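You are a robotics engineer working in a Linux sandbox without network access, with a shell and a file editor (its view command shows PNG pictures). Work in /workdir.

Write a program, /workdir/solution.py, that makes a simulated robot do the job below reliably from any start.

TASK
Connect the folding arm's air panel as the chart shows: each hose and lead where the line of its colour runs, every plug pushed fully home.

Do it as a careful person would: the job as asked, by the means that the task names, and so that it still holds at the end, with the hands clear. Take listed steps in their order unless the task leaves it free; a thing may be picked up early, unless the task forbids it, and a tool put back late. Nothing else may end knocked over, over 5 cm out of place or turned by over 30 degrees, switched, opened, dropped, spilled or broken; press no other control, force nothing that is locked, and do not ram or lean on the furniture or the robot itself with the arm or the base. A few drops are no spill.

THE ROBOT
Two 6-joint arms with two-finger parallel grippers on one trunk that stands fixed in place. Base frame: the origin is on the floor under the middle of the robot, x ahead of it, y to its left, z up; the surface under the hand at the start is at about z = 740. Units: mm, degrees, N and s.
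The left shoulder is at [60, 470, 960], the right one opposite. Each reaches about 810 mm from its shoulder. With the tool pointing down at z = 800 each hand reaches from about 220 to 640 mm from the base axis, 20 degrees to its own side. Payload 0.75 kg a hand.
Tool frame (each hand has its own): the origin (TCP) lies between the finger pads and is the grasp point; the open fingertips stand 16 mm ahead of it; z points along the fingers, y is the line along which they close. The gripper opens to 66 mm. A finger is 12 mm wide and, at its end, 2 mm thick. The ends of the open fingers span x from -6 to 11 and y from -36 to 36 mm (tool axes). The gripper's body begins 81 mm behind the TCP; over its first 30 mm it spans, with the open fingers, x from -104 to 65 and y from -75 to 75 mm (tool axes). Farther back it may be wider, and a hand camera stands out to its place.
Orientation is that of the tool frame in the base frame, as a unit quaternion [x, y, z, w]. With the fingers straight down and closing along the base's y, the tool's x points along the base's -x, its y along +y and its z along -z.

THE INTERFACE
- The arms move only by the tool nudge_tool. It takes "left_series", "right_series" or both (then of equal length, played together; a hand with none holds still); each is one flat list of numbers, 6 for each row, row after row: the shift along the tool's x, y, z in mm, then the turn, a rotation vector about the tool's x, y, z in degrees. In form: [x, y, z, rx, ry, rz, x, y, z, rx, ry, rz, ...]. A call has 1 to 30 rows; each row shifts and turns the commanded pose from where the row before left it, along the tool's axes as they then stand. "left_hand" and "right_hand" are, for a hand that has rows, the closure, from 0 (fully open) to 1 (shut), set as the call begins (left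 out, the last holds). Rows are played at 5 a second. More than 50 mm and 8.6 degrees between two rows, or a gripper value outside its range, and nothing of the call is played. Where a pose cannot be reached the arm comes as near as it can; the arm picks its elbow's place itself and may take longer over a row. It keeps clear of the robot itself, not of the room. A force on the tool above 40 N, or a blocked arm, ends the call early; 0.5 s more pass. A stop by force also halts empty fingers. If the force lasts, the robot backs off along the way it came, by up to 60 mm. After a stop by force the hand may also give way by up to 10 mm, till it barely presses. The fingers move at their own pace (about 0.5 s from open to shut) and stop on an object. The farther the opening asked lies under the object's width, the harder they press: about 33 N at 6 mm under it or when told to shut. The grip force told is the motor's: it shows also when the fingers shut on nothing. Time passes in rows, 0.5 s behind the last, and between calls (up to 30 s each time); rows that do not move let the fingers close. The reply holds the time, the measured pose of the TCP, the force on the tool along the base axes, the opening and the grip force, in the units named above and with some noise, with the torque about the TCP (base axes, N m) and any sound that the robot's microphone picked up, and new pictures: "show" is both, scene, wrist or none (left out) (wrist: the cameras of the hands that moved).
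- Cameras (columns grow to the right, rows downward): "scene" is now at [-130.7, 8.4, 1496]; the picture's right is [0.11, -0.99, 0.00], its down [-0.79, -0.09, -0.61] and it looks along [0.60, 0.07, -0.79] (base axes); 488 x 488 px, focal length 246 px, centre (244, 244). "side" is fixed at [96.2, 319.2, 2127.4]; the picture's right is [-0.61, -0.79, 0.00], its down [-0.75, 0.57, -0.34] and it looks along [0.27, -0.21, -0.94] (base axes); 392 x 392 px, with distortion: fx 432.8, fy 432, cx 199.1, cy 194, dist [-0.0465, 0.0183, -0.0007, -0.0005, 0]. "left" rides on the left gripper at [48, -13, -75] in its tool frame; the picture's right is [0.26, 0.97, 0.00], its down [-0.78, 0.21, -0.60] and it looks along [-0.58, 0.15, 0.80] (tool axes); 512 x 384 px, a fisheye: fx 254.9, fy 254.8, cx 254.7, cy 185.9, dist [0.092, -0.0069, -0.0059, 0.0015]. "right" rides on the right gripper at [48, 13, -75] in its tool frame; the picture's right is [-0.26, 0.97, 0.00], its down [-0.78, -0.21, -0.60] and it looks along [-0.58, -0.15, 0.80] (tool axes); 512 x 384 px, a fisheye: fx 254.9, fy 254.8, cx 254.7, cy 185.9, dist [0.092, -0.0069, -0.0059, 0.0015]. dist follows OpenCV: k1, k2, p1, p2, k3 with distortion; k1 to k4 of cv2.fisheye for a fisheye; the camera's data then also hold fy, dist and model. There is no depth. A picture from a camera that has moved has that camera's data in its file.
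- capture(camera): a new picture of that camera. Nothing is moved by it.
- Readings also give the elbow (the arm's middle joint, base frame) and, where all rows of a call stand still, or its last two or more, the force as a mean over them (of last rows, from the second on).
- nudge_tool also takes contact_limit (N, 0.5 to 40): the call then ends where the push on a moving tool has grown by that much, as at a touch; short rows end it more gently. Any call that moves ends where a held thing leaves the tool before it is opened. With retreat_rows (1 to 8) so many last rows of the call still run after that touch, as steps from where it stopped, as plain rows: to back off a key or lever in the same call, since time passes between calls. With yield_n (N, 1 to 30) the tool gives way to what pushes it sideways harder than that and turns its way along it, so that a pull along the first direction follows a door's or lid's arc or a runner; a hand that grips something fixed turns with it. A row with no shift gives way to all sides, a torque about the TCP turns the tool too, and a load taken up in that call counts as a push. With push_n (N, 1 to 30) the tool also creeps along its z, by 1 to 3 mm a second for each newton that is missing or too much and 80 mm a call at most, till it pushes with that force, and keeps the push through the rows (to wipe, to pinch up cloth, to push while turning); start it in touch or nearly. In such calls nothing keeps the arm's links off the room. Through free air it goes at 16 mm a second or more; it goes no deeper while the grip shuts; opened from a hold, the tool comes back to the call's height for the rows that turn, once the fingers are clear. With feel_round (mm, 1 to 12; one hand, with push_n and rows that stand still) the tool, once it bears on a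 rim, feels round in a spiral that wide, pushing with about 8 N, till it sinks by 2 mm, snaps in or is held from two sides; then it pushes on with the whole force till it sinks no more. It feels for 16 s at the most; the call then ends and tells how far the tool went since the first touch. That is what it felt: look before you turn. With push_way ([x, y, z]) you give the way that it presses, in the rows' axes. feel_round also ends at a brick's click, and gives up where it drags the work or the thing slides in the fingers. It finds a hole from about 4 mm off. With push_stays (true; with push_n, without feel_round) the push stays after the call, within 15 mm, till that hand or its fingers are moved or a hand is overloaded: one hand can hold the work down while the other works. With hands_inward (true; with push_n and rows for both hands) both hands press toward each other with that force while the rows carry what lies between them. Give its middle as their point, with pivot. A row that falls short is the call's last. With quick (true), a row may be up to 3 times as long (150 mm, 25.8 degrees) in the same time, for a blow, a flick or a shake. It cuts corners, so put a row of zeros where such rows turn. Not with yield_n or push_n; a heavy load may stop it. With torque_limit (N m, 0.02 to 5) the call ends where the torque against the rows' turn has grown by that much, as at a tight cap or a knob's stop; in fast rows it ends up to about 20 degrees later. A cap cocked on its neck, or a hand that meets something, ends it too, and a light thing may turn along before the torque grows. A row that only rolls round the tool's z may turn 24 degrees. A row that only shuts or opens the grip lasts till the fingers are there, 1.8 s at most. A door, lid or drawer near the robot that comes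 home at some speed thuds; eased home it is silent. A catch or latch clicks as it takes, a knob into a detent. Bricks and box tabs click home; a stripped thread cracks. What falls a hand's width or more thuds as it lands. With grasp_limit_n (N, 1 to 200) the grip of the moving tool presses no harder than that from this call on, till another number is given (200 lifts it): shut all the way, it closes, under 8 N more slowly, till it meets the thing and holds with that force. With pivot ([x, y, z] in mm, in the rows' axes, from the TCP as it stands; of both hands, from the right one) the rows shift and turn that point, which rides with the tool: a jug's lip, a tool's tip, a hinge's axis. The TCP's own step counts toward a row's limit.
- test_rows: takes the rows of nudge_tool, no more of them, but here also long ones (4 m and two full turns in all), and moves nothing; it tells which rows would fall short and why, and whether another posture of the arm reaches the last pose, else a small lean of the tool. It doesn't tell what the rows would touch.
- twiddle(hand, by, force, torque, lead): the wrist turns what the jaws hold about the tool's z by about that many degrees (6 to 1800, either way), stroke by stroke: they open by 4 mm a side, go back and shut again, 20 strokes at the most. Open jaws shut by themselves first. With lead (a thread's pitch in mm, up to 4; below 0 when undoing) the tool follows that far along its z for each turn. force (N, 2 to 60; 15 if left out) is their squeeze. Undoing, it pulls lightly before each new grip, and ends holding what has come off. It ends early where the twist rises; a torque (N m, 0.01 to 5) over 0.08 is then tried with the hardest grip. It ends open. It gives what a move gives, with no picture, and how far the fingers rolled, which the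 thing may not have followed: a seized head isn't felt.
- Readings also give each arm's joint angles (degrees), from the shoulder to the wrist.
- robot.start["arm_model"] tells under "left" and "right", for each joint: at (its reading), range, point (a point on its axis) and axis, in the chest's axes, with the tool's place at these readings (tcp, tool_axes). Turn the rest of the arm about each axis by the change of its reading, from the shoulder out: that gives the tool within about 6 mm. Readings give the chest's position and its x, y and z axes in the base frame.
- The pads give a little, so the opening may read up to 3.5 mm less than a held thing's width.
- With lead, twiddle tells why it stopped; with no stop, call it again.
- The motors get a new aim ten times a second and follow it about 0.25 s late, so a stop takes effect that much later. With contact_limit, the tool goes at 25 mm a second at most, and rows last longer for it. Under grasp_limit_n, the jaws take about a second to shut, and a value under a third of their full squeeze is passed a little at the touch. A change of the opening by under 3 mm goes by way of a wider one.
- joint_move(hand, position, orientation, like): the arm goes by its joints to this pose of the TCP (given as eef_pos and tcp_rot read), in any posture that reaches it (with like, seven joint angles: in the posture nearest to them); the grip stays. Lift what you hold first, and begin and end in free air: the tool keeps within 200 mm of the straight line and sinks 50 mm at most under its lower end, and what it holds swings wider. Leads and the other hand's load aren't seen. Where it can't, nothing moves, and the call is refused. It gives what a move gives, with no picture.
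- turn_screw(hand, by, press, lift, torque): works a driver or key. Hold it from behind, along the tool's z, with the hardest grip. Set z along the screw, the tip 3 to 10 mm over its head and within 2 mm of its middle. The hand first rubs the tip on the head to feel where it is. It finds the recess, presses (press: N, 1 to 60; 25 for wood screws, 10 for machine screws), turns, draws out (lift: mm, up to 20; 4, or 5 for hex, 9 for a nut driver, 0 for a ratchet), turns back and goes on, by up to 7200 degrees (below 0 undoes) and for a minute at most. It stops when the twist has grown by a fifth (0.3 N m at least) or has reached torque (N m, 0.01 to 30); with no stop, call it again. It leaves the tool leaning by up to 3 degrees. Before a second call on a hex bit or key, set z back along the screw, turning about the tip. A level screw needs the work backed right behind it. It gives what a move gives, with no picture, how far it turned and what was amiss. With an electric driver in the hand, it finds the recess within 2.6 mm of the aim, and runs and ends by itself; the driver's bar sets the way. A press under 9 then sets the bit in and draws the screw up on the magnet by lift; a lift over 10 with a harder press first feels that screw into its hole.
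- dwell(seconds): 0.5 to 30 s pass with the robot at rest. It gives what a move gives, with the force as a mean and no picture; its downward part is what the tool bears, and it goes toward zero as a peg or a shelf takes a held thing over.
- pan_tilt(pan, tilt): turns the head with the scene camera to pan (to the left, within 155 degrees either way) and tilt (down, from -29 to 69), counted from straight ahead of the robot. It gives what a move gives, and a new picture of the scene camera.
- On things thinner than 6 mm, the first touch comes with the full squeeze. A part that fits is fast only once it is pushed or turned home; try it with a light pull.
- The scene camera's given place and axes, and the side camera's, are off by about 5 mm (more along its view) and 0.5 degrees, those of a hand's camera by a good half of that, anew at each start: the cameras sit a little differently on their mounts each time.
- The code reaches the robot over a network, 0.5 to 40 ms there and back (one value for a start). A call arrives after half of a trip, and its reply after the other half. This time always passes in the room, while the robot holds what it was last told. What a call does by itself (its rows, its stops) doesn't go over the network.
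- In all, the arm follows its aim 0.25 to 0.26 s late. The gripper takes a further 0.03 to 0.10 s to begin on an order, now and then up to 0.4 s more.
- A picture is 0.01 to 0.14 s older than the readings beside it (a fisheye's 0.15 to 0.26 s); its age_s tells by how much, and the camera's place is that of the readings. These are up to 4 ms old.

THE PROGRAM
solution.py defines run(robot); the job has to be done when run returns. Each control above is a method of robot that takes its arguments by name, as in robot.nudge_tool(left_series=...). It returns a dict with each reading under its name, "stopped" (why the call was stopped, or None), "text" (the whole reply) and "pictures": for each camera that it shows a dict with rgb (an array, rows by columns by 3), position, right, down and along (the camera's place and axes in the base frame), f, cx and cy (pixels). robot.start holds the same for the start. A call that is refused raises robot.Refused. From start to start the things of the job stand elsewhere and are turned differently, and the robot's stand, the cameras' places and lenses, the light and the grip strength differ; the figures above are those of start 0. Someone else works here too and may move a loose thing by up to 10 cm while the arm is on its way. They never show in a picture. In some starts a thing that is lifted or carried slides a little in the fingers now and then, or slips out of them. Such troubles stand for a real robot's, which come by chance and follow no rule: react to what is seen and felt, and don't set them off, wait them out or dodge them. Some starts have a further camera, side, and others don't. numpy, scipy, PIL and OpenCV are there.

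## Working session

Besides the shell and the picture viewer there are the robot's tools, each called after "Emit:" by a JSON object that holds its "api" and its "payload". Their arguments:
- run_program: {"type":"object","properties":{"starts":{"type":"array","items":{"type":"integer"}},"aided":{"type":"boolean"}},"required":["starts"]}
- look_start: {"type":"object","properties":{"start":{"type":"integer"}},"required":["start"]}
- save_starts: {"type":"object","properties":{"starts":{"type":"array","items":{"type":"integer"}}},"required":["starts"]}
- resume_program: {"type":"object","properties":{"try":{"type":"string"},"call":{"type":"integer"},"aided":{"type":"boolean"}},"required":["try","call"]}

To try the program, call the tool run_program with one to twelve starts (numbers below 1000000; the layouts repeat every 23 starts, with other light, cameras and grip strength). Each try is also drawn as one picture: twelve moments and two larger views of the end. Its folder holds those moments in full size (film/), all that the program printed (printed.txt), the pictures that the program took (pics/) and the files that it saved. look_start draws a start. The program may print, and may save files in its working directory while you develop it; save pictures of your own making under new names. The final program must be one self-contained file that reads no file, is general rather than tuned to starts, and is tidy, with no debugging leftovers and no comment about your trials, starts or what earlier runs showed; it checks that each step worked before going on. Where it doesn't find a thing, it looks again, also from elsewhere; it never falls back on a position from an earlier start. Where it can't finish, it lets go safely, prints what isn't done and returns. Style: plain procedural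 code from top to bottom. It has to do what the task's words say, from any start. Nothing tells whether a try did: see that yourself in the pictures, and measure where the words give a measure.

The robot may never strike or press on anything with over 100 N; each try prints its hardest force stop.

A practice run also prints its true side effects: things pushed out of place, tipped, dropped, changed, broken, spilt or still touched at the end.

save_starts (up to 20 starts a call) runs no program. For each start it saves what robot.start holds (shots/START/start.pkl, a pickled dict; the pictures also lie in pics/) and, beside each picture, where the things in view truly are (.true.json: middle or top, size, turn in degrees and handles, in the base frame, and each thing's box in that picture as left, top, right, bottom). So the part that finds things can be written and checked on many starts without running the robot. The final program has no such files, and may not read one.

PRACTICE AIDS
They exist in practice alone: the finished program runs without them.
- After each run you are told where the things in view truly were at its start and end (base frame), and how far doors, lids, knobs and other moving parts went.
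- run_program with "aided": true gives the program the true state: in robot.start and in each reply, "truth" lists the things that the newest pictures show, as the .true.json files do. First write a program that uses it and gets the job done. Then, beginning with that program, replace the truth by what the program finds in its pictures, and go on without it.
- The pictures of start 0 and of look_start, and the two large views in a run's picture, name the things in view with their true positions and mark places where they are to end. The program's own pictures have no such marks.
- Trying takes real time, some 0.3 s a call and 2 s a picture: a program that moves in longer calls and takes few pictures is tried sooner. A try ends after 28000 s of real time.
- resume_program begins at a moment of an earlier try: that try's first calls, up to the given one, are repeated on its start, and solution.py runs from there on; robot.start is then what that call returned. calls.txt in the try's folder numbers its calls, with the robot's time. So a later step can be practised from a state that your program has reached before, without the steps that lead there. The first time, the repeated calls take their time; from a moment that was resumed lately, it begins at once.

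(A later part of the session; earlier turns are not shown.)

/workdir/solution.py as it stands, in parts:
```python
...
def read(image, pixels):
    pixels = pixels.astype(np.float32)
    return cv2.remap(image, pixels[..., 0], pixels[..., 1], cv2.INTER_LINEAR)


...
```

```bash
cd /workdir; md5sum solution.py old/v12_final.py runs/033_start138/solution.py; ls runs | tail -13; wc -l runs/033_start138/calls.txt; ls runs/033_start138/pics | wc -l; cat dev/pv.py; grep -v -E "nudge_tool$|capture$" runs/033_start138/calls.txt | tail -n +18 | tr '\n' ';'
```

```text
0aa1e0af5ea80d2ccdd11dadeb49cadf  solution.py
0aa1e0af5ea80d2ccdd11dadeb49cadf  old/v12_final.py
0aa1e0af5ea80d2ccdd11dadeb49cadf  runs/033_start138/solution.py
032_start211
033_start127
033_start128
033_start129
033_start130
033_start131
033_start132
033_start133
033_start134
033_start135
033_start136
033_start137
033_start138
581 runs/033_start138/calls.txt
274
"pv.py run n,n,n cols scale [x0,y0,x1,y1]: sheet from a run's pics folder"
import sys,glob,cv2,numpy as np
d='/workdir/runs/'+sys.argv[1].replace('s','_start')+'/pics/'
ims=[];sc=float(sys.argv[4]);cols=int(sys.argv[3])
for n in sys.argv[2].split(','):
    f=glob.glob(d+'%03d_*.png'%int(n))[0]; im=cv2.imread(f)
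    if len(sys.argv)>5:
        x0,y0,x1,y1=map(int,sys.argv[5].split(',')); im=im[y0:y1,x0:x1]
    im=cv2.resize(im,None,fx=sc,fy=sc,interpolation=cv2.INTER_CUBIC if sc>1 else cv2.INTER_AREA)
    cv2.putText(im,n,(4,16),0,0.55,(0,255,255),2); ims.append(im)
while len(ims)%cols: ims.append(0*ims[0])
cv2.imwrite('/workdir/v/s.png',np.vstack([np.hstack(ims[i:i+cols]) for i in range(0,len(ims),cols)]))
37 57.6 s joint_move;62 105.2 s dwell;95 146.8 s joint_move;112 169.7 s joint_move;159 239.6 s joint_move;175 268.7 s dwell;195 295.3 s joint_move;261 387.7 s joint_move;263 396.4 s dwell;290 451.1 s dwell;357 549.4 s joint_move;373 578.5 s dwell;420 640.1 s joint_move;435 662.5 s dwell;526 792.4 s dwell;579 862.0 s joint_move;581 863.9 s joint_move;
```

View /workdir/runs/033_start138/film.png

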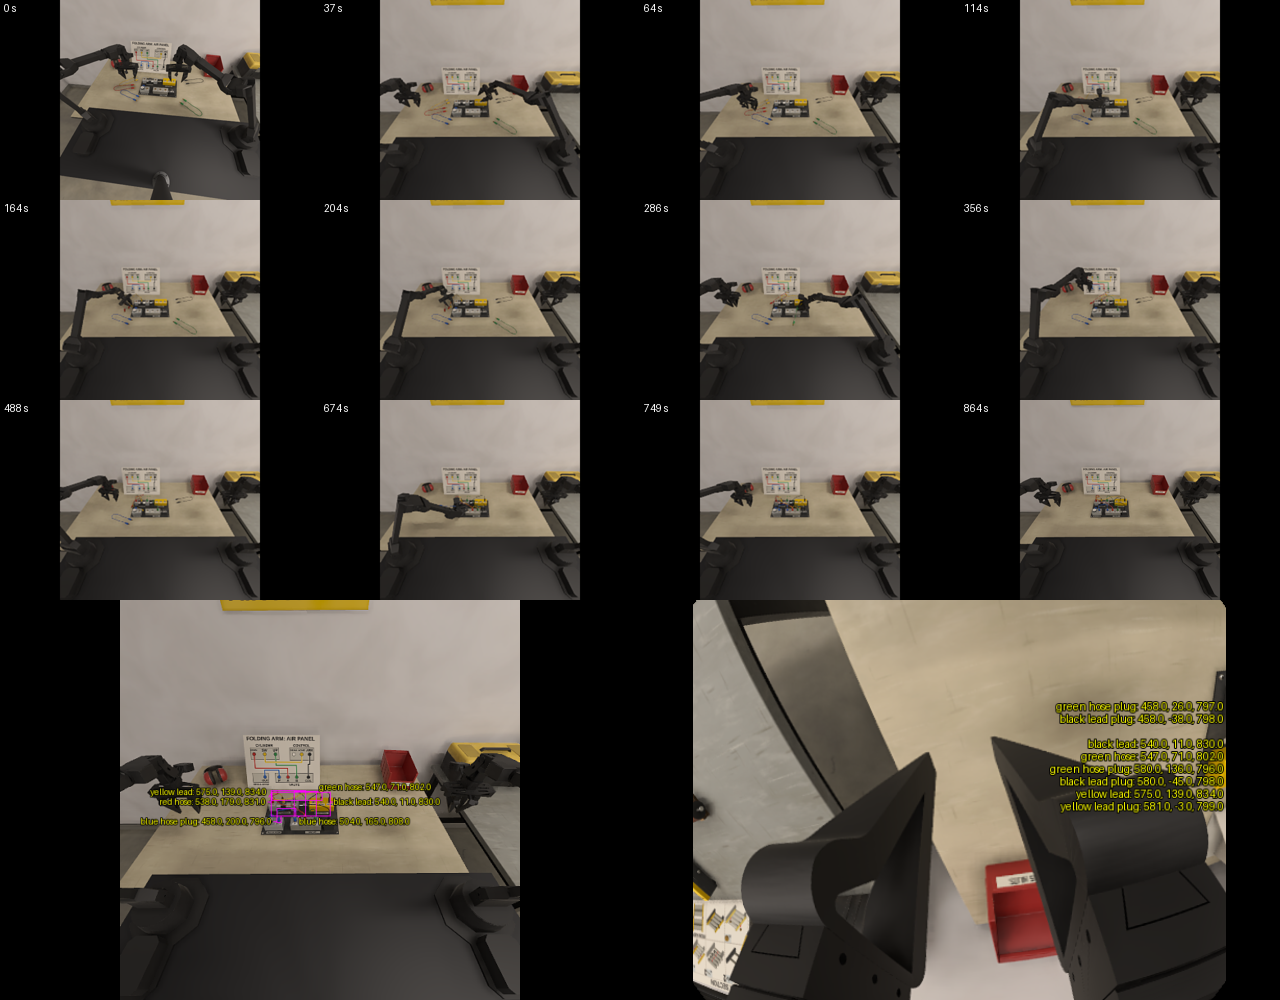

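```bash
cd /workdir; sed -n '245,292p' runs/033_start138/calls.txt | awk '{printf "%s:%s:%s ",$1,$2,substr($4,1,3)}'; echo; ls runs/033_start138/pics/*.png | xargs -n1 basename | tr '\n' ' ' | sed 's/.png//g; s/_left/l/g; s/_right/r/g'
```

```text
245:364.5:nud 246:364.6:cap 247:367.0:nud 248:367.0:cap 249:368.6:nud 250:369.6:nud 251:369.6:cap 252:370.5:nud 253:371.8:nud 254:372.8:nud 255:374.1:nud 256:375.4:nud 257:375.4:cap 258:380.4:nud 259:385.3:nud 260:386.9:nud 261:387.7:joi 262:394.4:nud 263:396.4:dwe 264:398.9:nud 265:405.5:nud 266:408.6:nud 267:408.7:cap 268:410.1:nud 269:414.9:nud 270:416.2:nud 271:417.6:nud 272:418.9:nud 273:420.4:nud 274:421.7:nud 275:427.3:nud 276:427.3:cap 277:432.8:nud 278:432.8:cap 279:434.3:nud 280:435.2:nud 281:435.2:cap 282:436.2:nud 283:437.5:nud 284:438.4:nud 285:439.8:nud 286:441.3:nud 287:441.3:cap 288:448.2:nud 289:449.1:nud 290:451.1:dwe 291:453.6:nud 292:460.3:nud 
000l 000r 000_scene 000_side 003_scene 005l 007l 010l 012l 015l 017l 021r 023r 026r 028r 031r 033r 037r 040r 042r 047l 050l 052l 054l 057l 061l 064l 071l 079l 081l 098l 100l 103l 116l 119l 121l 123l 136l 138l 140l 151l 153l 155l 157l 164l 167l 169l 189r 192r 194r 201r 208r 210r 228l 231l 235l 241l 243l 246l 264l 266l 268l 270l 272l 275l 277l 279l 281l 283l 286l 293l 304l 314l 316l 319l 326l 334l 336l 354l 356l 358l 360l 363l 369l 376l 379l 381l 383l 402r 405r 407r 413r 420r 422r 436r 438r 441r 447r 449r 451r 468l 470l 473l 479l 484l 486l 502l 504l 506l 509l 515l 518l 520l 535l 537l 539l 541l 543l 545l 548l 550l 552l 554l 556l 558l 560l 562l 579l 581l 595l 597l 601l 608l 610l 612l 626l 628l 
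```

```bash
cd /workdir; python3 - <<'EOF'
import glob,os
d='runs/033_start138/'
caps=[l.split() for l in open(d+'calls.txt') if 'capture' in l]
pics=sorted(os.path.basename(p) for p in glob.glob(d+'pics/*.png'))
pics=[p for p in pics if not p.startswith('000') and 'scene' not in p]
print(len(caps),len(pics))
print(' '.join('%s=%s'%(c[0],p[:3]) for c,p in zip(caps,pics) if 225<int(c[0])<300 or int(c[0])>470))
EOF
```

```text
132 132
230=264 232=266 234=268 236=270 238=272 240=275 242=277 244=279 246=281 248=283 251=286 257=293 267=304 276=314 278=316 281=319 287=326 294=334 296=336 472=520 487=535 489=537 491=539 493=541 495=543 497=545 499=548 501=550 503=552 505=554 507=556 509=558 511=560 513=562 529=579 531=581 545=595 547=597 551=601 557=608 559=610 561=612 575=626 577=628
```

```bash
cd /workdir; python3 dev/pv.py 033s138 279,286,293,304,314,326,535,537,562,579,595,628 4 0.62
```

```text
(no output)
```

View /workdir/v/s.png

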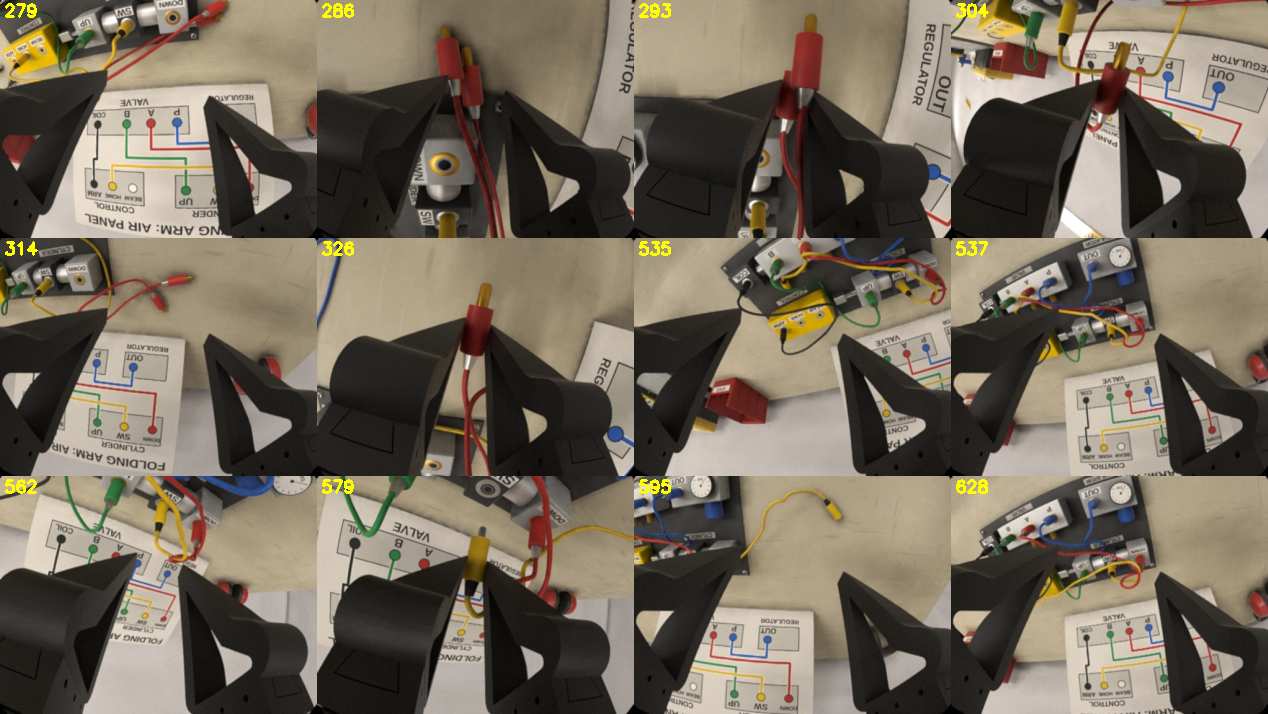

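Emit:
{"api": "run_program", "payload": {"starts": [139,140,141,142,143,144,145,146,147,148,149,161]}}

```text
start 139: the program ran to its end; ended at 623 s after 442 calls; force stops 0; side effects: none; picture: runs/034_start139/film.png
truly, at the start (base frame, mm): blue hose middle [316.0, 298.0, 743.0]; blue hose plug middle [294.0, 188.0, 747.0], turned 175.0 degrees; blue hose plug middle [341.0, 189.0, 747.0], turned 176.0 degrees; red hose middle [484.0, 438.0, 743.0]; red hose plug middle [486.0, 326.0, 747.0], turned 21.0 degrees; red hose plug middle [533.0, 337.0, 747.0], turned 22.0 degrees; green hose middle [401.0, -220.0, 744.0]; green hose plug middle [326.0, -134.0, 747.0], turned 27.0 degrees; green hose plug middle [370.0, -114.0, 747.0], turned 46.0 degrees; black lead middle [450.0, -296.0, 743.0]; black lead plug middle [405.0, -195.0, 746.0], turned 18.0 degrees; black lead plug middle [452.0, -186.0, 746.0], turned 32.0 degrees; yellow lead middle [628.0, 387.0, 743.0]; yellow lead plug middle [661.0, 281.0, 746.0], turned 167.0 degrees; yellow lead plug middle [702.0, 305.0, 746.0], turned 137.0 degrees
truly, at the end (base frame, mm): blue hose middle [516.0, 117.0, 847.0]; blue hose plug middle [457.0, 72.0, 796.0], turned 130.0 degrees; blue hose plug middle [458.0, 150.0, 796.0], turned -173.0 degrees; red hose middle [530.0, 125.0, 805.0]; red hose plug middle [458.0, 24.0, 796.0], turned 106.0 degrees; red hose plug middle [580.0, 200.0, 796.0], turned -172.0 degrees; green hose middle [540.0, 48.0, 811.0]; green hose plug middle [458.0, -24.0, 796.0], turned 92.0 degrees; green hose plug middle [581.0, 86.0, 796.0], turned -55.0 degrees; black lead middle [561.0, -83.0, 828.0]; black lead plug middle [579.0, -98.0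, 799.0], turned 111.0 degrees; black lead plug middle [458.0, -88.0, 798.0], turned -11.0 degrees; yellow lead middle [569.0, 65.0, 809.0]; yellow lead plug middle [580.0, -54.0, 799.0], turned 159.0 degrees; yellow lead plug middle [580.0, 143.0, 798.0], turned -177.0 degrees
All ten plugs are home.

start 140: the program ran to its end; ended at 542 s after 373 calls; force stops 0; side effects: none; picture: runs/034_start140/film.png
truly, at the start (base frame, mm): blue hose middle [364.0, 324.0, 743.0]; blue hose plug middle [286.0, 242.0, 747.0], turned 143.0 degrees; blue hose plug middle [327.0, 217.0, 747.0], turned 144.0 degrees; red hose middle [489.0, 451.0, 743.0]; red hose plug middle [472.0, 339.0, 747.0], turned 11.0 degrees; red hose plug middle [520.0, 342.0, 747.0], turned 13.0 degrees; green hose middle [408.0, -308.0, 743.0]; green hose plug middle [385.0, -197.0, 747.0], turned 4.0 degrees; green hose plug middle [433.0, -198.0, 747.0], turned 9.0 degrees; black lead middle [555.0, -336.0, 743.0]; black lead plug middle [497.0, -242.0, 746.0], turned 27.0 degrees; black lead plug middle [542.0, -226.0, 746.0], turned 35.0 degrees; yellow lead middle [590.0, 432.0, 743.0]; yellow lead plug middle [575.0, 323.0, 746.0], turned 142.0 degrees; yellow lead plug middle [623.0, 327.0, 746.0], turned 112.0 degrees
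truly, at the end (base frame, mm): blue hose middle [516.0, 109.0, 843.0]; blue hose plug middle [458.0, 72.0, 796.0], turned 86.0 degrees; blue hose plug middle [458.0, 150.0, 796.0], turned -163.0 degrees; red hose middle [525.0, 131.0, 807.0]; red hose plug middle [458.0, 24.0, 796.0], turned 124.0 degrees; red hose plug middle [580.0, 200.0, 796.0], turned -166.0 degrees; green hose middle [539.0, 18.0, 805.0]; green hose plug middle [458.0, -24.0, 796.0], turned 100.0 degrees; green hose plug middle [580.0, 86.0, 796.0], turned -136.0 degrees; black lead middle [561.0, -77.0, 828.0]; black lead plug middle [580.0, -97.0, 799.0], turned 113.0 degrees; black lead plug middle [458.0, -88.0, 798.0], turned 1.0 degrees; yellow lead middle [615.0, 44.0, 849.0]; yellow lead plug middle [579.0, -54.0, 799.0], turned 92.0 degrees; yellow lead plug middle [580.0, 143.0, 798.0], turned -167.0 degrees
All ten plugs are home.

start 141: the program ran to its end; ended at 559 s after 384 calls; force stops 0; side effects: none; picture: runs/034_start141/film.png
truly, at the start (base frame, mm): blue hose middle [399.0, 446.0, 743.0]; blue hose plug middle [397.0, 334.0, 747.0], turned -174.0 degrees; blue hose plug middle [444.0, 343.0, 747.0], turned -174.0 degrees; red hose middle [542.0, 417.0, 743.0]; red hose plug middle [501.0, 312.0, 747.0], turned -1.0 degrees; red hose plug middle [549.0, 304.0, 747.0], turned 0.0 degrees; green hose middle [434.0, -299.0, 743.0]; green hose plug middle [403.0, -190.0, 747.0], turned 8.0 degrees; green hose plug middle [451.0, -187.0, 747.0], turned 13.0 degrees; black lead middle [597.0, -322.0, 743.0]; black lead plug middle [576.0, -214.0, 746.0], turned 7.0 degrees; black lead plug middle [624.0, -215.0, 746.0], turned 14.0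 degrees; yellow lead middle [674.0, 389.0, 743.0]; yellow lead plug middle [603.0, 304.0, 746.0], turned 110.0 degrees; yellow lead plug middle [645.0, 282.0, 746.0], turned 80.0 degrees
truly, at the end (base frame, mm): blue hose middle [515.0, 117.0, 851.0]; blue hose plug middle [458.0, 72.0, 796.0], turned 112.0 degrees; blue hose plug middle [458.0, 150.0, 796.0], turned -163.0 degrees; red hose middle [527.0, 131.0, 808.0]; red hose plug middle [457.0, 24.0, 796.0], turned 122.0 degrees; red hose plug middle [580.0, 200.0, 796.0], turned -174.0 degrees; green hose middle [559.0, 3.0, 852.0]; green hose plug middle [458.0, -24.0, 796.0], turned 99.0 degrees; green hose plug middle [580.0, 86.0, 796.0], turned 17.0 degrees; black lead middle [557.0, -81.0, 828.0]; black lead plug middle [580.0, -96.0, 798.0], turned 122.0 degrees; black lead plug middle [458.0, -88.0, 798.0], turned -1.0 degrees; yellow lead middle [617.0, 39.0, 841.0]; yellow lead plug middle [580.0, -53.0, 799.0], turned 60.0 degrees; yellow lead plug middle [580.0, 142.0, 799.0], turned -174.0 degrees
All ten plugs are home.

start 142: the program ran to its end; ended at 621 s after 429 calls; force stops 1, the hardest at 40 N; side effects: none; picture: runs/034_start142/film.png
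truly, at the start (base frame, mm): blue hose middle [261.0, 278.0, 743.0]; blue hose plug middle [308.0, 175.0, 747.0], turned -149.0 degrees; blue hose plug middle [347.0, 204.0, 747.0], turned -148.0 degrees; red hose middle [424.0, 408.0, 743.0]; red hose plug middle [457.0, 300.0, 747.0], turned 37.0 degrees; red hose plug middle [499.0, 324.0, 747.0], turned 38.0 degrees; green hose middle [386.0, -242.0, 743.0]; green hose plug middle [321.0, -151.0, 747.0], turned 27.0 degrees; green hose plug middle [365.0, -132.0, 747.0], turned 33.0 degrees; black lead middle [516.0, -346.0, 743.0]; black lead plug middle [502.0, -237.0, 746.0], turned 3.0 degrees; black lead plug middle [550.0, -241.0, 746.0], turned 11.0 degrees; yellow lead middle [629.0, 398.0, 743.0]; yellow lead plug middle [670.0, 295.0, 746.0], turned 171.0 degrees; yellow lead plug middle [710.0, 322.0, 746.0], turned 141.0 degrees
truly, at the end (base frame, mm): blue hose middle [516.0, 111.0, 846.0]; blue hose plug middle [457.0, 72.0, 796.0], turned 78.0 degrees; blue hose plug middle [458.0, 150.0, 796.0], turned -176.0 degrees; red hose middle [525.0, 132.0, 809.0]; red hose plug middle [458.0, 24.0, 796.0], turned 105.0 degrees; red hose plug middle [580.0, 200.0, 796.0], turned -176.0 degrees; green hose middle [557.0, 0.0, 838.0]; green hose plug middle [458.0, -24.0, 796.0], turned 100.0 degrees; green hose plug middle [579.0, 86.0, 796.0], turned -23.0 degrees; black lead middle [542.0, -114.0, 802.0]; black lead plug middle [580.0, -96.0, 798.0], turned 104.0 degrees; black lead plug middle [459.0, -88.0, 798.0], turned -11.0 degrees; yellow lead middle [612.0, 43.0, 858.0]; yellow lead plug middle [580.0, -54.0, 798.0], turned 88.0 degrees; yellow lead plug middle [580.0, 143.0, 798.0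], turned 178.0 degrees
All ten plugs are home.

start 143: the program ran to its end; ended at 556 s after 383 calls; force stops 0; side effects: none; picture: runs/034_start143/film.png
truly, at the start (base frame, mm): blue hose middle [394.0, 450.0, 743.0]; blue hose plug middle [408.0, 338.0, 747.0], turned -166.0 degrees; blue hose plug middle [453.0, 354.0, 747.0], turned -166.0 degrees; red hose middle [519.0, 417.0, 743.0]; red hose plug middle [498.0, 306.0, 747.0], turned 9.0 degrees; red hose plug middle [546.0, 307.0, 747.0], turned 10.0 degrees; green hose middle [331.0, -319.0, 743.0]; green hose plug middle [341.0, -206.0, 747.0], turned -13.0 degrees; green hose plug middle [387.0, -221.0, 747.0], turned -8.0 degrees; black lead middle [568.0, -304.0, 743.0]; black lead plug middle [519.0, -205.0, 746.0], turned 21.0 degrees; black lead plug middle [566.0, -193.0, 746.0], turned 29.0 degrees; yellow lead middle [703.0, 438.0, 743.0]; yellow lead plug middle [644.0, 345.0, 746.0], turned 117.0 degrees; yellow lead plug middle [689.0, 328.0, 746.0], turned 88.0 degrees
truly, at the end (base frame, mm): blue hose middle [517.0, 117.0, 838.0]; blue hose plug middle [458.0, 72.0, 796.0], turned 127.0 degrees; blue hose plug middle [458.0, 150.0, 796.0], turned -163.0 degrees; red hose middle [529.0, 131.0, 810.0]; red hose plug middle [458.0, 24.0, 796.0], turned 105.0 degrees; red hose plug middle [580.0, 200.0, 796.0], turned -179.0 degrees; green hose middle [558.0, 7.0, 851.0]; green hose plug middle [458.0, -24.0, 796.0], turned 102.0 degrees; green hose plug middle [579.0, 86.0, 796.0], turned 17.0 degrees; black lead middle [560.0, -82.0, 828.0]; black lead plug middle [458.0, -88.0, 798.0], turned 2.0 degrees; yellow lead middle [616.0, 43.0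, 845.0]; yellow lead plug middle [579.0, -54.0, 799.0], turned 82.0 degrees; yellow lead plug middle [580.0, 143.0, 798.0], turned -150.0 degrees
All ten plugs are home.

start 144: the program ran to its end; ended at 555 s after 381 calls; force stops 0; side effects: none; picture: runs/034_start144/film.png
truly, at the start (base frame, mm): blue hose middle [305.0, 378.0, 743.0]; blue hose plug middle [345.0, 272.0, 747.0], turned -153.0 degrees; blue hose plug middle [385.0, 298.0, 747.0], turned -152.0 degrees; red hose middle [515.0, 416.0, 743.0]; red hose plug middle [476.0, 310.0, 747.0], turned -1.0 degrees; red hose plug middle [523.0, 303.0, 747.0], turned 1.0 degrees; green hose middle [430.0, -358.0, 744.0]; green hose plug middle [387.0, -253.0, 747.0], turned 15.0 degrees; green hose plug middle [430.0, -247.0, 748.0], turned -119.0 degrees; black lead middle [476.0, -338.0, 744.0]; black lead plug middle [533.0, -236.0, 746.0], turned -38.0 degrees; black lead plug middle [554.0, -274.0, 746.0], turned -31.0 degrees; yellow lead middle [599.0, 455.0, 743.0]; yellow lead plug middle [566.0, 350.0, 746.0], turned 132.0 degrees; yellow lead plug middle [614.0, 346.0, 746.0], turned 103.0 degrees
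truly, at the end (base frame, mm): blue hose middle [518.0, 116.0, 845.0]; blue hose plug middle [458.0, 72.0, 796.0], turned 115.0 degrees; blue hose plug middle [458.0, 150.0, 796.0], turned -171.0 degrees; red hose middle [524.0, 133.0, 810.0]; red hose plug middle [458.0, 24.0, 796.0], turned 118.0 degrees; red hose plug middle [580.0, 200.0, 796.0], turned -176.0 degrees; green hose middle [559.0, 7.0, 854.0]; green hose plug middle [458.0, -24.0, 796.0], turned 105.0 degrees; green hose plug middle [579.0, 86.0, 796.0], turned 8.0 degrees; black lead middle [518.0, -44.0, 819.0]; black lead plug middle [457.0, -88.0, 799.0], turned -175.0 degrees; black lead plug middle [580.0, -96.0, 798.0], turned 47.0 degrees; yellow lead middle [616.0, 43.0, 850.0]; yellow lead plug middle [580.0, -53.0, 798.0], turned 101.0 degrees; yellow lead plug middle [580.0, 143.0, 798.0], turned 179.0 degrees
All ten plugs are home.

start 145: the program ran to its end; ended at 562 s after 384 calls; force stops 0; side effects: none; picture: runs/034_start145/film.png
truly, at the start (base frame, mm): blue hose middle [360.0, 406.0, 743.0]; blue hose plug middle [340.0, 295.0, 747.0], turned 176.0 degrees; blue hose plug middle [387.0, 296.0, 747.0], turned 179.0 degrees; red hose middle [452.0, 391.0, 743.0]; red hose plug middle [497.0, 287.0, 747.0], turned 41.0 degrees; red hose plug middle [536.0, 316.0, 747.0], turned 41.0 degrees; green hose middle [432.0, -302.0, 743.0]; green hose plug middle [419.0, -189.0, 747.0], turned 0.0 degrees; green hose plug middle [465.0, -195.0, 747.0], turned 4.0 degrees; black lead middle [506.0, -318.0, 743.0]; black lead plug middle [501.0, -209.0, 746.0], turned -4.0 degrees; black lead plug middle [548.0, -214.0, 746.0], turned 89.0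 degrees; yellow lead middle [632.0, 437.0, 743.0]; yellow lead plug middle [597.0, 332.0, 746.0], turned 131.0 degrees; yellow lead plug middle [645.0, 328.0, 746.0], turned 102.0 degrees
truly, at the end (base frame, mm): blue hose middle [513.0, 104.0, 829.0]; blue hose plug middle [458.0, 72.0, 796.0], turned 83.0 degrees; blue hose plug middle [457.0, 150.0, 796.0], turned -167.0 degrees; red hose middle [527.0, 128.0, 806.0]; red hose plug middle [458.0, 24.0, 796.0], turned 112.0 degrees; red hose plug middle [580.0, 200.0, 796.0], turned -168.0 degrees; green hose middle [541.0, 20.0, 804.0]; green hose plug middle [458.0, -24.0, 796.0], turned 100.0 degrees; green hose plug middle [580.0, 86.0, 796.0], turned -140.0 degrees; black lead middle [541.0, -117.0, 805.0]; black lead plug middle [580.0, -96.0, 798.0], turned 108.0 degrees; black lead plug middle [458.0, -88.0, 798.0], turned -14.0 degrees; yellow lead middle [615.0, 42.0, 844.0]; yellow lead plug middle [579.0, -54.0, 799.0], turned 72.0 degrees; yellow lead plug middle [580.0, 143.0, 798.0], turned 178.0 degrees
All ten plugs are home.

start 146: the program ran to its end; ended at 560 s after 382 calls; force stops 0; side effects: none; picture: runs/034_start146/film.png
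truly, at the start (base frame, mm): blue hose middle [289.0, 337.0, 743.0]; blue hose plug middle [321.0, 229.0, 747.0], turned -157.0 degrees; blue hose plug middle [363.0, 252.0, 747.0], turned -157.0 degrees; red hose middle [492.0, 395.0, 743.0]; red hose plug middle [443.0, 294.0, 747.0], turned -6.0 degrees; red hose plug middle [489.0, 282.0, 747.0], turned -5.0 degrees; green hose middle [405.0, -305.0, 743.0]; green hose plug middle [321.0, -230.0, 747.0], turned 40.0 degrees; green hose plug middle [360.0, -202.0, 747.0], turned 45.0 degrees; black lead middle [615.0, -334.0, 743.0]; black lead plug middle [564.0, -236.0, 746.0], turned 23.0 degrees; black lead plug middle [610.0, -223.0, 746.0], turned 31.0 degrees; yellow lead middle [589.0, 474.0, 743.0]; yellow lead plug middle [559.0, 367.0, 746.0], turned 134.0 degrees; yellow lead plug middle [607.0, 365.0, 746.0], turned 104.0 degrees
truly, at the end (base frame, mm): blue hose middle [515.0, 118.0, 852.0]; blue hose plug middle [458.0, 72.0, 796.0], turned 128.0 degrees; blue hose plug middle [458.0, 150.0, 796.0], turned -163.0 degrees; red hose middle [528.0, 130.0, 808.0]; red hose plug middle [458.0, 24.0, 796.0], turned 123.0 degrees; red hose plug middle [580.0, 200.0, 796.0], turned -173.0 degrees; green hose middle [552.0, 0.0, 824.0]; green hose plug middle [458.0, -24.0, 796.0], turned 90.0 degrees; green hose plug middle [579.0, 86.0, 796.0], turned -179.0 degrees; black lead middle [559.0, -78.0, 828.0]; black lead plug middle [579.0, -98.0, 799.0], turned 119.0 degrees; black lead plug middle [458.0, -88.0, 798.0], turned 5.0 degrees; yellow lead middle [613.0, 42.0, 851.0]; yellow lead plug middle [579.0, -54.0, 799.0], turned 84.0 degrees; yellow lead plug middle [580.0, 143.0, 798.0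], turned 177.0 degrees
All ten plugs are home.

start 147: the program ran to its end; ended at 571 s after 392 calls; force stops 0; side effects: none; picture: runs/034_start147/film.png
truly, at the start (base frame, mm): blue hose middle [381.0, 312.0, 743.0]; blue hose plug middle [317.0, 219.0, 747.0], turned 152.0 degrees; blue hose plug middle [362.0, 201.0, 747.0], turned 153.0 degrees; red hose middle [507.0, 436.0, 744.0]; red hose plug middle [472.0, 327.0, 747.0], turned 167.0 degrees; red hose plug middle [512.0, 327.0, 747.0], turned 169.0 degrees; green hose middle [402.0, -320.0, 743.0]; green hose plug middle [346.0, -222.0, 747.0], turned 22.0 degrees; green hose plug middle [392.0, -208.0, 747.0], turned 27.0 degrees; black lead middle [493.0, -333.0, 743.0]; black lead plug middle [477.0, -224.0, 746.0], turned 4.0 degrees; black lead plug middle [525.0, -227.0, 746.0], turned 12.0 degrees; yellow lead middle [571.0, 417.0, 744.0]; yellow lead plug middle [599.0, 307.0, 746.0], turned -158.0 degrees; yellow lead plug middle [632.0, 330.0, 746.0], turned -157.0 degrees
truly, at the end (base frame, mm): blue hose middle [516.0, 119.0, 847.0]; blue hose plug middle [457.0, 72.0, 796.0], turned 128.0 degrees; blue hose plug middle [458.0, 150.0, 796.0], turned -173.0 degrees; red hose middle [528.0, 133.0, 811.0]; red hose plug middle [458.0, 24.0, 796.0], turned 113.0 degrees; red hose plug middle [580.0, 200.0, 796.0], turned -162.0 degrees; green hose middle [545.0, 21.0, 806.0]; green hose plug middle [458.0, -24.0, 796.0], turned 100.0 degrees; green hose plug middle [580.0, 86.0, 796.0], turned -139.0 degrees; black lead middle [560.0, -78.0, 829.0]; black lead plug middle [579.0, -97.0, 799.0], turned 111.0 degrees; black lead plug middle [458.0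, -88.0, 798.0], turned 1.0 degrees; yellow lead middle [615.0, 42.0, 832.0]; yellow lead plug middle [579.0, -53.0, 799.0], turned 71.0 degrees; yellow lead plug middle [580.0, 143.0, 798.0], turned -179.0 degrees
All ten plugs are home.

start 148: the program ran to its end; ended at 569 s after 402 calls; force stops 0; side effects: none; picture: runs/034_start148/film.png
truly, at the start (base frame, mm): blue hose middle [410.0, 400.0, 743.0]; blue hose plug middle [372.0, 294.0, 747.0], turned 167.0 degrees; blue hose plug middle [420.0, 287.0, 747.0], turned 167.0 degrees; red hose middle [537.0, 423.0, 743.0]; red hose plug middle [502.0, 316.0, 747.0], turned 2.0 degrees; red hose plug middle [550.0, 310.0, 747.0], turned 3.0 degrees; green hose middle [339.0, -285.0, 743.0]; green hose plug middle [375.0, -178.0, 747.0], turned -27.0 degrees; green hose plug middle [416.0, -203.0, 747.0], turned -21.0 degrees; black lead middle [551.0, -309.0, 743.0]; black lead plug middle [512.0, -206.0, 746.0], turned 16.0 degrees; black lead plug middle [559.0, -199.0, 746.0], turned 24.0 degrees; yellow lead middle [676.0, 426.0, 743.0]; yellow lead plug middle [614.0, 335.0, 746.0], turned 115.0 degrees; yellow lead plug middle [659.0, 317.0, 746.0], turned 86.0 degrees
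truly, at the end (base frame, mm): blue hose middle [515.0, 116.0, 850.0]; blue hose plug middle [458.0, 72.0, 796.0], turned 127.0 degrees; blue hose plug middle [458.0, 150.0, 796.0], turned -172.0 degrees; red hose middle [526.0, 129.0, 806.0]; red hose plug middle [458.0, 24.0, 796.0], turned 126.0 degrees; red hose plug middle [580.0, 200.0, 796.0], turned 177.0 degrees; green hose middle [554.0, -2.0, 824.0]; green hose plug middle [458.0, -24.0, 796.0], turned 90.0 degrees; green hose plug middle [580.0, 86.0, 796.0], turned -177.0 degrees; black lead middle [559.0, -82.0, 828.0]; black lead plug middle [580.0, -97.0, 798.0], turned 106.0 degrees; black lead plug middle [457.0, -88.0, 798.0], turned -6.0 degrees; yellow lead middle [617.0, 42.0, 846.0]; yellow lead plug middle [579.0, -53.0, 799.0], turned 82.0 degrees; yellow lead plug middle [580.0, 143.0, 798.0], turned -179.0 degrees
All ten plugs are home.

start 149: the program ran to its end; ended at 564 s after 384 calls; force stops 0; side effects: none; picture: runs/034_start149/film.png
truly, at the start (base frame, mm): blue hose middle [265.0, 369.0, 743.0]; blue hose plug middle [294.0, 260.0, 747.0], turned -159.0 degrees; blue hose plug middle [337.0, 282.0, 747.0], turned -158.0 degrees; red hose middle [546.0, 435.0, 743.0]; red hose plug middle [487.0, 335.0, 747.0], turned 32.0 degrees; red hose plug middle [531.0, 327.0, 747.0], turned -18.0 degrees; green hose middle [427.0, -310.0, 745.0]; green hose plug middle [386.0, -204.0, 747.0], turned 11.0 degrees; green hose plug middle [438.0, -197.0, 747.0], turned 3.0 degrees; black lead middle [471.0, -306.0, 743.0]; black lead plug middle [512.0, -197.0, 746.0], turned -21.0 degrees; black lead plug middle [544.0, -234.0, 746.0], turned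 146.0 degrees; yellow lead middle [654.0, 392.0, 743.0]; yellow lead plug middle [634.0, 286.0, 746.0], turned 18.0 degrees; yellow lead plug middle [683.0, 283.0, 746.0], turned 164.0 degrees
truly, at the end (base frame, mm): blue hose middle [516.0, 113.0, 837.0]; blue hose plug middle [457.0, 72.0, 796.0], turned 122.0 degrees; blue hose plug middle [458.0, 150.0, 796.0], turned -175.0 degrees; red hose middle [526.0, 131.0, 807.0]; red hose plug middle [458.0, 24.0, 796.0], turned 124.0 degrees; red hose plug middle [580.0, 200.0, 796.0], turned -179.0 degrees; green hose middle [549.0, 16.0, 823.0]; green hose plug middle [458.0, -24.0, 796.0], turned 108.0 degrees; green hose plug middle [581.0, 86.0, 797.0], turned -92.0 degrees; black lead middle [558.0, -77.0, 828.0]; black lead plug middle [579.0, -97.0, 799.0], turned 120.0 degrees; black lead plug middle [458.0, -88.0, 798.0], turned -13.0 degrees; yellow lead middle [615.0, 43.0, 853.0]; yellow lead plug middle [579.0, -53.0, 799.0], turned 95.0 degrees; yellow lead plug middle [580.0, 143.0, 798.0], turned -165.0 degrees
All ten plugs are home.

start 161: the program ran to its end; ended at 607 s after 422 calls; force stops 0; side effects: none; picture: runs/034_start161/film.png
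truly, at the start (base frame, mm): blue hose middle [403.0, 392.0, 743.0]; blue hose plug middle [339.0, 300.0, 747.0], turned 150.0 degrees; blue hose plug middle [383.0, 281.0, 747.0], turned 149.0 degrees; red hose middle [471.0, 469.0, 746.0]; red hose plug middle [476.0, 354.0, 747.0], turned -168.0 degrees; red hose plug middle [517.0, 370.0, 747.0], turned -170.0 degrees; green hose middle [297.0, -237.0, 743.0]; green hose plug middle [342.0, -133.0, 747.0], turned -32.0 degrees; green hose plug middle [381.0, -162.0, 747.0], turned -27.0 degrees; black lead middle [647.0, -289.0, 743.0]; black lead plug middle [594.0, -192.0, 746.0], turned 24.0 degrees; black lead plug middle [640.0, -179.0, 746.0], turned 32.0 degrees; yellow lead middle [550.0, 445.0, 745.0]; yellow lead plug middle [591.0, 344.0, 746.0], turned 34.0 degrees; yellow lead plug middle [633.0, 370.0, 746.0], turned 35.0 degrees
truly, at the end (base frame, mm): blue hose middle [517.0, 166.0, 844.0]; blue hose plug middle [458.0, 122.0, 796.0], turned 130.0 degrees; blue hose plug middle [458.0, 200.0, 796.0], turned -169.0 degrees; red hose middle [548.0, 139.0, 838.0]; red hose plug middle [580.0, 250.0, 796.0], turned -81.0 degrees; red hose plug middle [458.0, 74.0, 796.0], turned -78.0 degrees; green hose middle [544.0, 69.0, 812.0]; green hose plug middle [458.0, 26.0, 796.0], turned 94.0 degrees; green hose plug middle [580.0, 136.0, 796.0], turned -63.0 degrees; black lead middle [558.0, -29.0, 829.0]; black lead plug middle [580.0, -47.0, 799.0], turned 117.0 degrees; black lead plug middle [458.0, -38.0, 798.0], turned 4.0 degrees; yellow lead middle [579.0, 129.0, 814.0]; yellow lead plug middle [579.0, -3.0, 799.0], turned 103.0 degrees; yellow lead plug middle [580.0, 193.0, 798.0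], turned -173.0 degrees
All ten plugs are home.
```

```bash
cd /workdir; ls runs/034_start143/pics/*.png | tail -4; ls runs/034_start143/film; python3 - <<'EOF'
import glob,os
d='runs/034_start142/'
L=[l.split() for l in open(d+'calls.txt')]
caps=[l for l in L if l[3]=='capture']
pics=sorted(os.path.basename(p) for p in glob.glob(d+'pics/*.png'))
pics=[p for p in pics if not p.startswith('000') and 'scene' not in p]
m={c[0]:p[:3]+p[4] for c,p in zip(caps,pics)}
print(' '.join((m[l[0]] if l[0] in m else '.' if l[3]=='nudge_tool' else '[%s %s]'%(l[3][:5],l[0])) for l in L[44:]))
EOF
```

```text
runs/034_start143/pics/398_left.png
runs/034_start143/pics/400_left.png
runs/034_start143/pics/418_right.png
runs/034_start143/pics/422_left.png
00_0s.png
01_24s.png
02_52s.png
03_80s.png
04_109s.png
05_140s.png
06_188s.png
07_236s.png
08_294s.png
09_373s.png
10_459s.png
11_556s.png
054l . 057l . . 061l . . . 066l . . . . . 073l . [dwell 62] . . 080l . 082l . . . . . . . . . . . . . 098l . 101l . 103l . 105l . 108l . . . . . 114l . 117l . 119l . . . . . . . . . . . . [joint 112] . 136r . 139r . 141r . . . . . 147r . . [dwell 127] . . 154r . 157r . . . . . . . . . . . . . [joint 146] . 174l . 177l . 179l . . . . . 185l . 187l . . . . . . . . [joint 169] . . 201l . . 205l . 207l . . 210l . . . . . 216l . 219l . 221l . . . . . . . . . . . . . . 237l . 239l . . . 243l . . . . . 250l . [dwell 219] . . 255l . 257l . . . . . . . . . . 269l . . . . . . . . . . 281l . . . . . . . . . . . . . . 297l . 299l . 301l . . . . . 307l . 309l . 311l . . . . . . . . . . . . . . [joint 290] . 329r . 332r . 334r . . . . . 340r . [dwell 304] . . 345r . 347r . . . . . . . . . . . . . 362r . 364r . 366r . . . . . 373r . 375r . 377r . . . . . . . . . . . . . . . [joint 353] . 396l . 398l . . 401l . . . .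 . 407l . [dwell 368] . . 413l . 415l . . . . . . . . . . . . . . 430l . 433l . . . 437l . . . . . 443l . 445l . 447l . . . . . . . . . . . . . . [joint 419] . 465r . [joint 423] . 469l . [joint 427] . [joint 429]
```

```bash
cd /workdir; python3 dev/pv.py 034s143 418 1 1.6 ; cp v/s.png v/a.png; python3 dev/pv.py 034s142 185,187,201,205,216,219 3 0.53; python3 - <<'EOF'
import cv2,numpy as np
a=cv2.imread('/workdir/v/a.png');b=cv2.imread('/workdir/v/s.png')
w=max(a.shape[1],b.shape[1]);p=lambda i:np.pad(i,((0,0),(0,w-i.shape[1]),(0,0)))
cv2.imwrite('/workdir/v/s.png',np.vstack([p(a[:380]),p(b)]))
EOF
```

```text
(no output)
```

View /workdir/v/s.png

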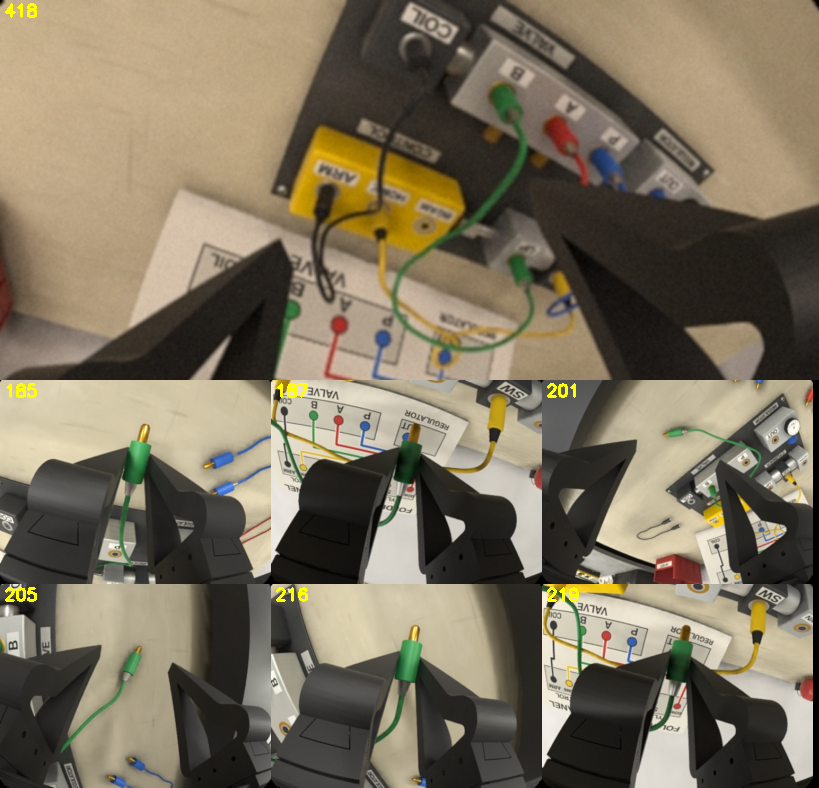

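```bash
cd /workdir; md5sum solution.py runs/034_start161/solution.py; grep -nEi "open\(|pickle|truth|debug|trial|earlier|layout|imwrite|TODO|print\(" solution.py; awk 'length>120' solution.py | wc -l; python3 - <<'EOF'
import ast,re
s=open('solution.py').read(); t=ast.parse(s)
names=[n.name for n in t.body if isinstance(n,ast.FunctionDef)]+[x.id for n in t.body if isinstance(n,ast.Assign) for g in n.targets for x in ast.walk(g) if isinstance(x,ast.Name)]
print('unused:',[n for n in names if len(re.findall(r'\b%s\b'%n,s))<2 and n!='run'])
print([ast.unparse(n) for n in t.body if isinstance(n,(ast.Import,ast.ImportFrom))])
EOF
for d in runs/033_start* runs/034_start*; do echo -n "$(basename $d | cut -c10-):$(grep -c dwell $d/calls.txt) "; done; echo; cat runs/033_start*/printed.txt runs/034_start*/printed.txt | sort | uniq -c
```

```text
0aa1e0af5ea80d2ccdd11dadeb49cadf  solution.py
0aa1e0af5ea80d2ccdd11dadeb49cadf  runs/034_start161/solution.py
1528:        print("Not done: the panel wasn't found, so nothing is connected.")
1539:    print("Not done: " + ", ".join(missing(job)) + "." if missing(job) else "All ten plugs are home.")
0
unused: []
['import cv2', 'import numpy as np', 'from scipy import ndimage', 'from scipy.optimize import least_squares', 'from scipy.spatial.transform import Rotation']
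127:5 128:5 129:6 130:6 131:5 132:6 133:5 134:5 135:5 136:5 137:5 138:7 139:5 140:5 141:5 142:5 143:5 144:5 145:5 146:5 147:5 148:5 149:5 161:5 
     24 All ten plugs are home.
```

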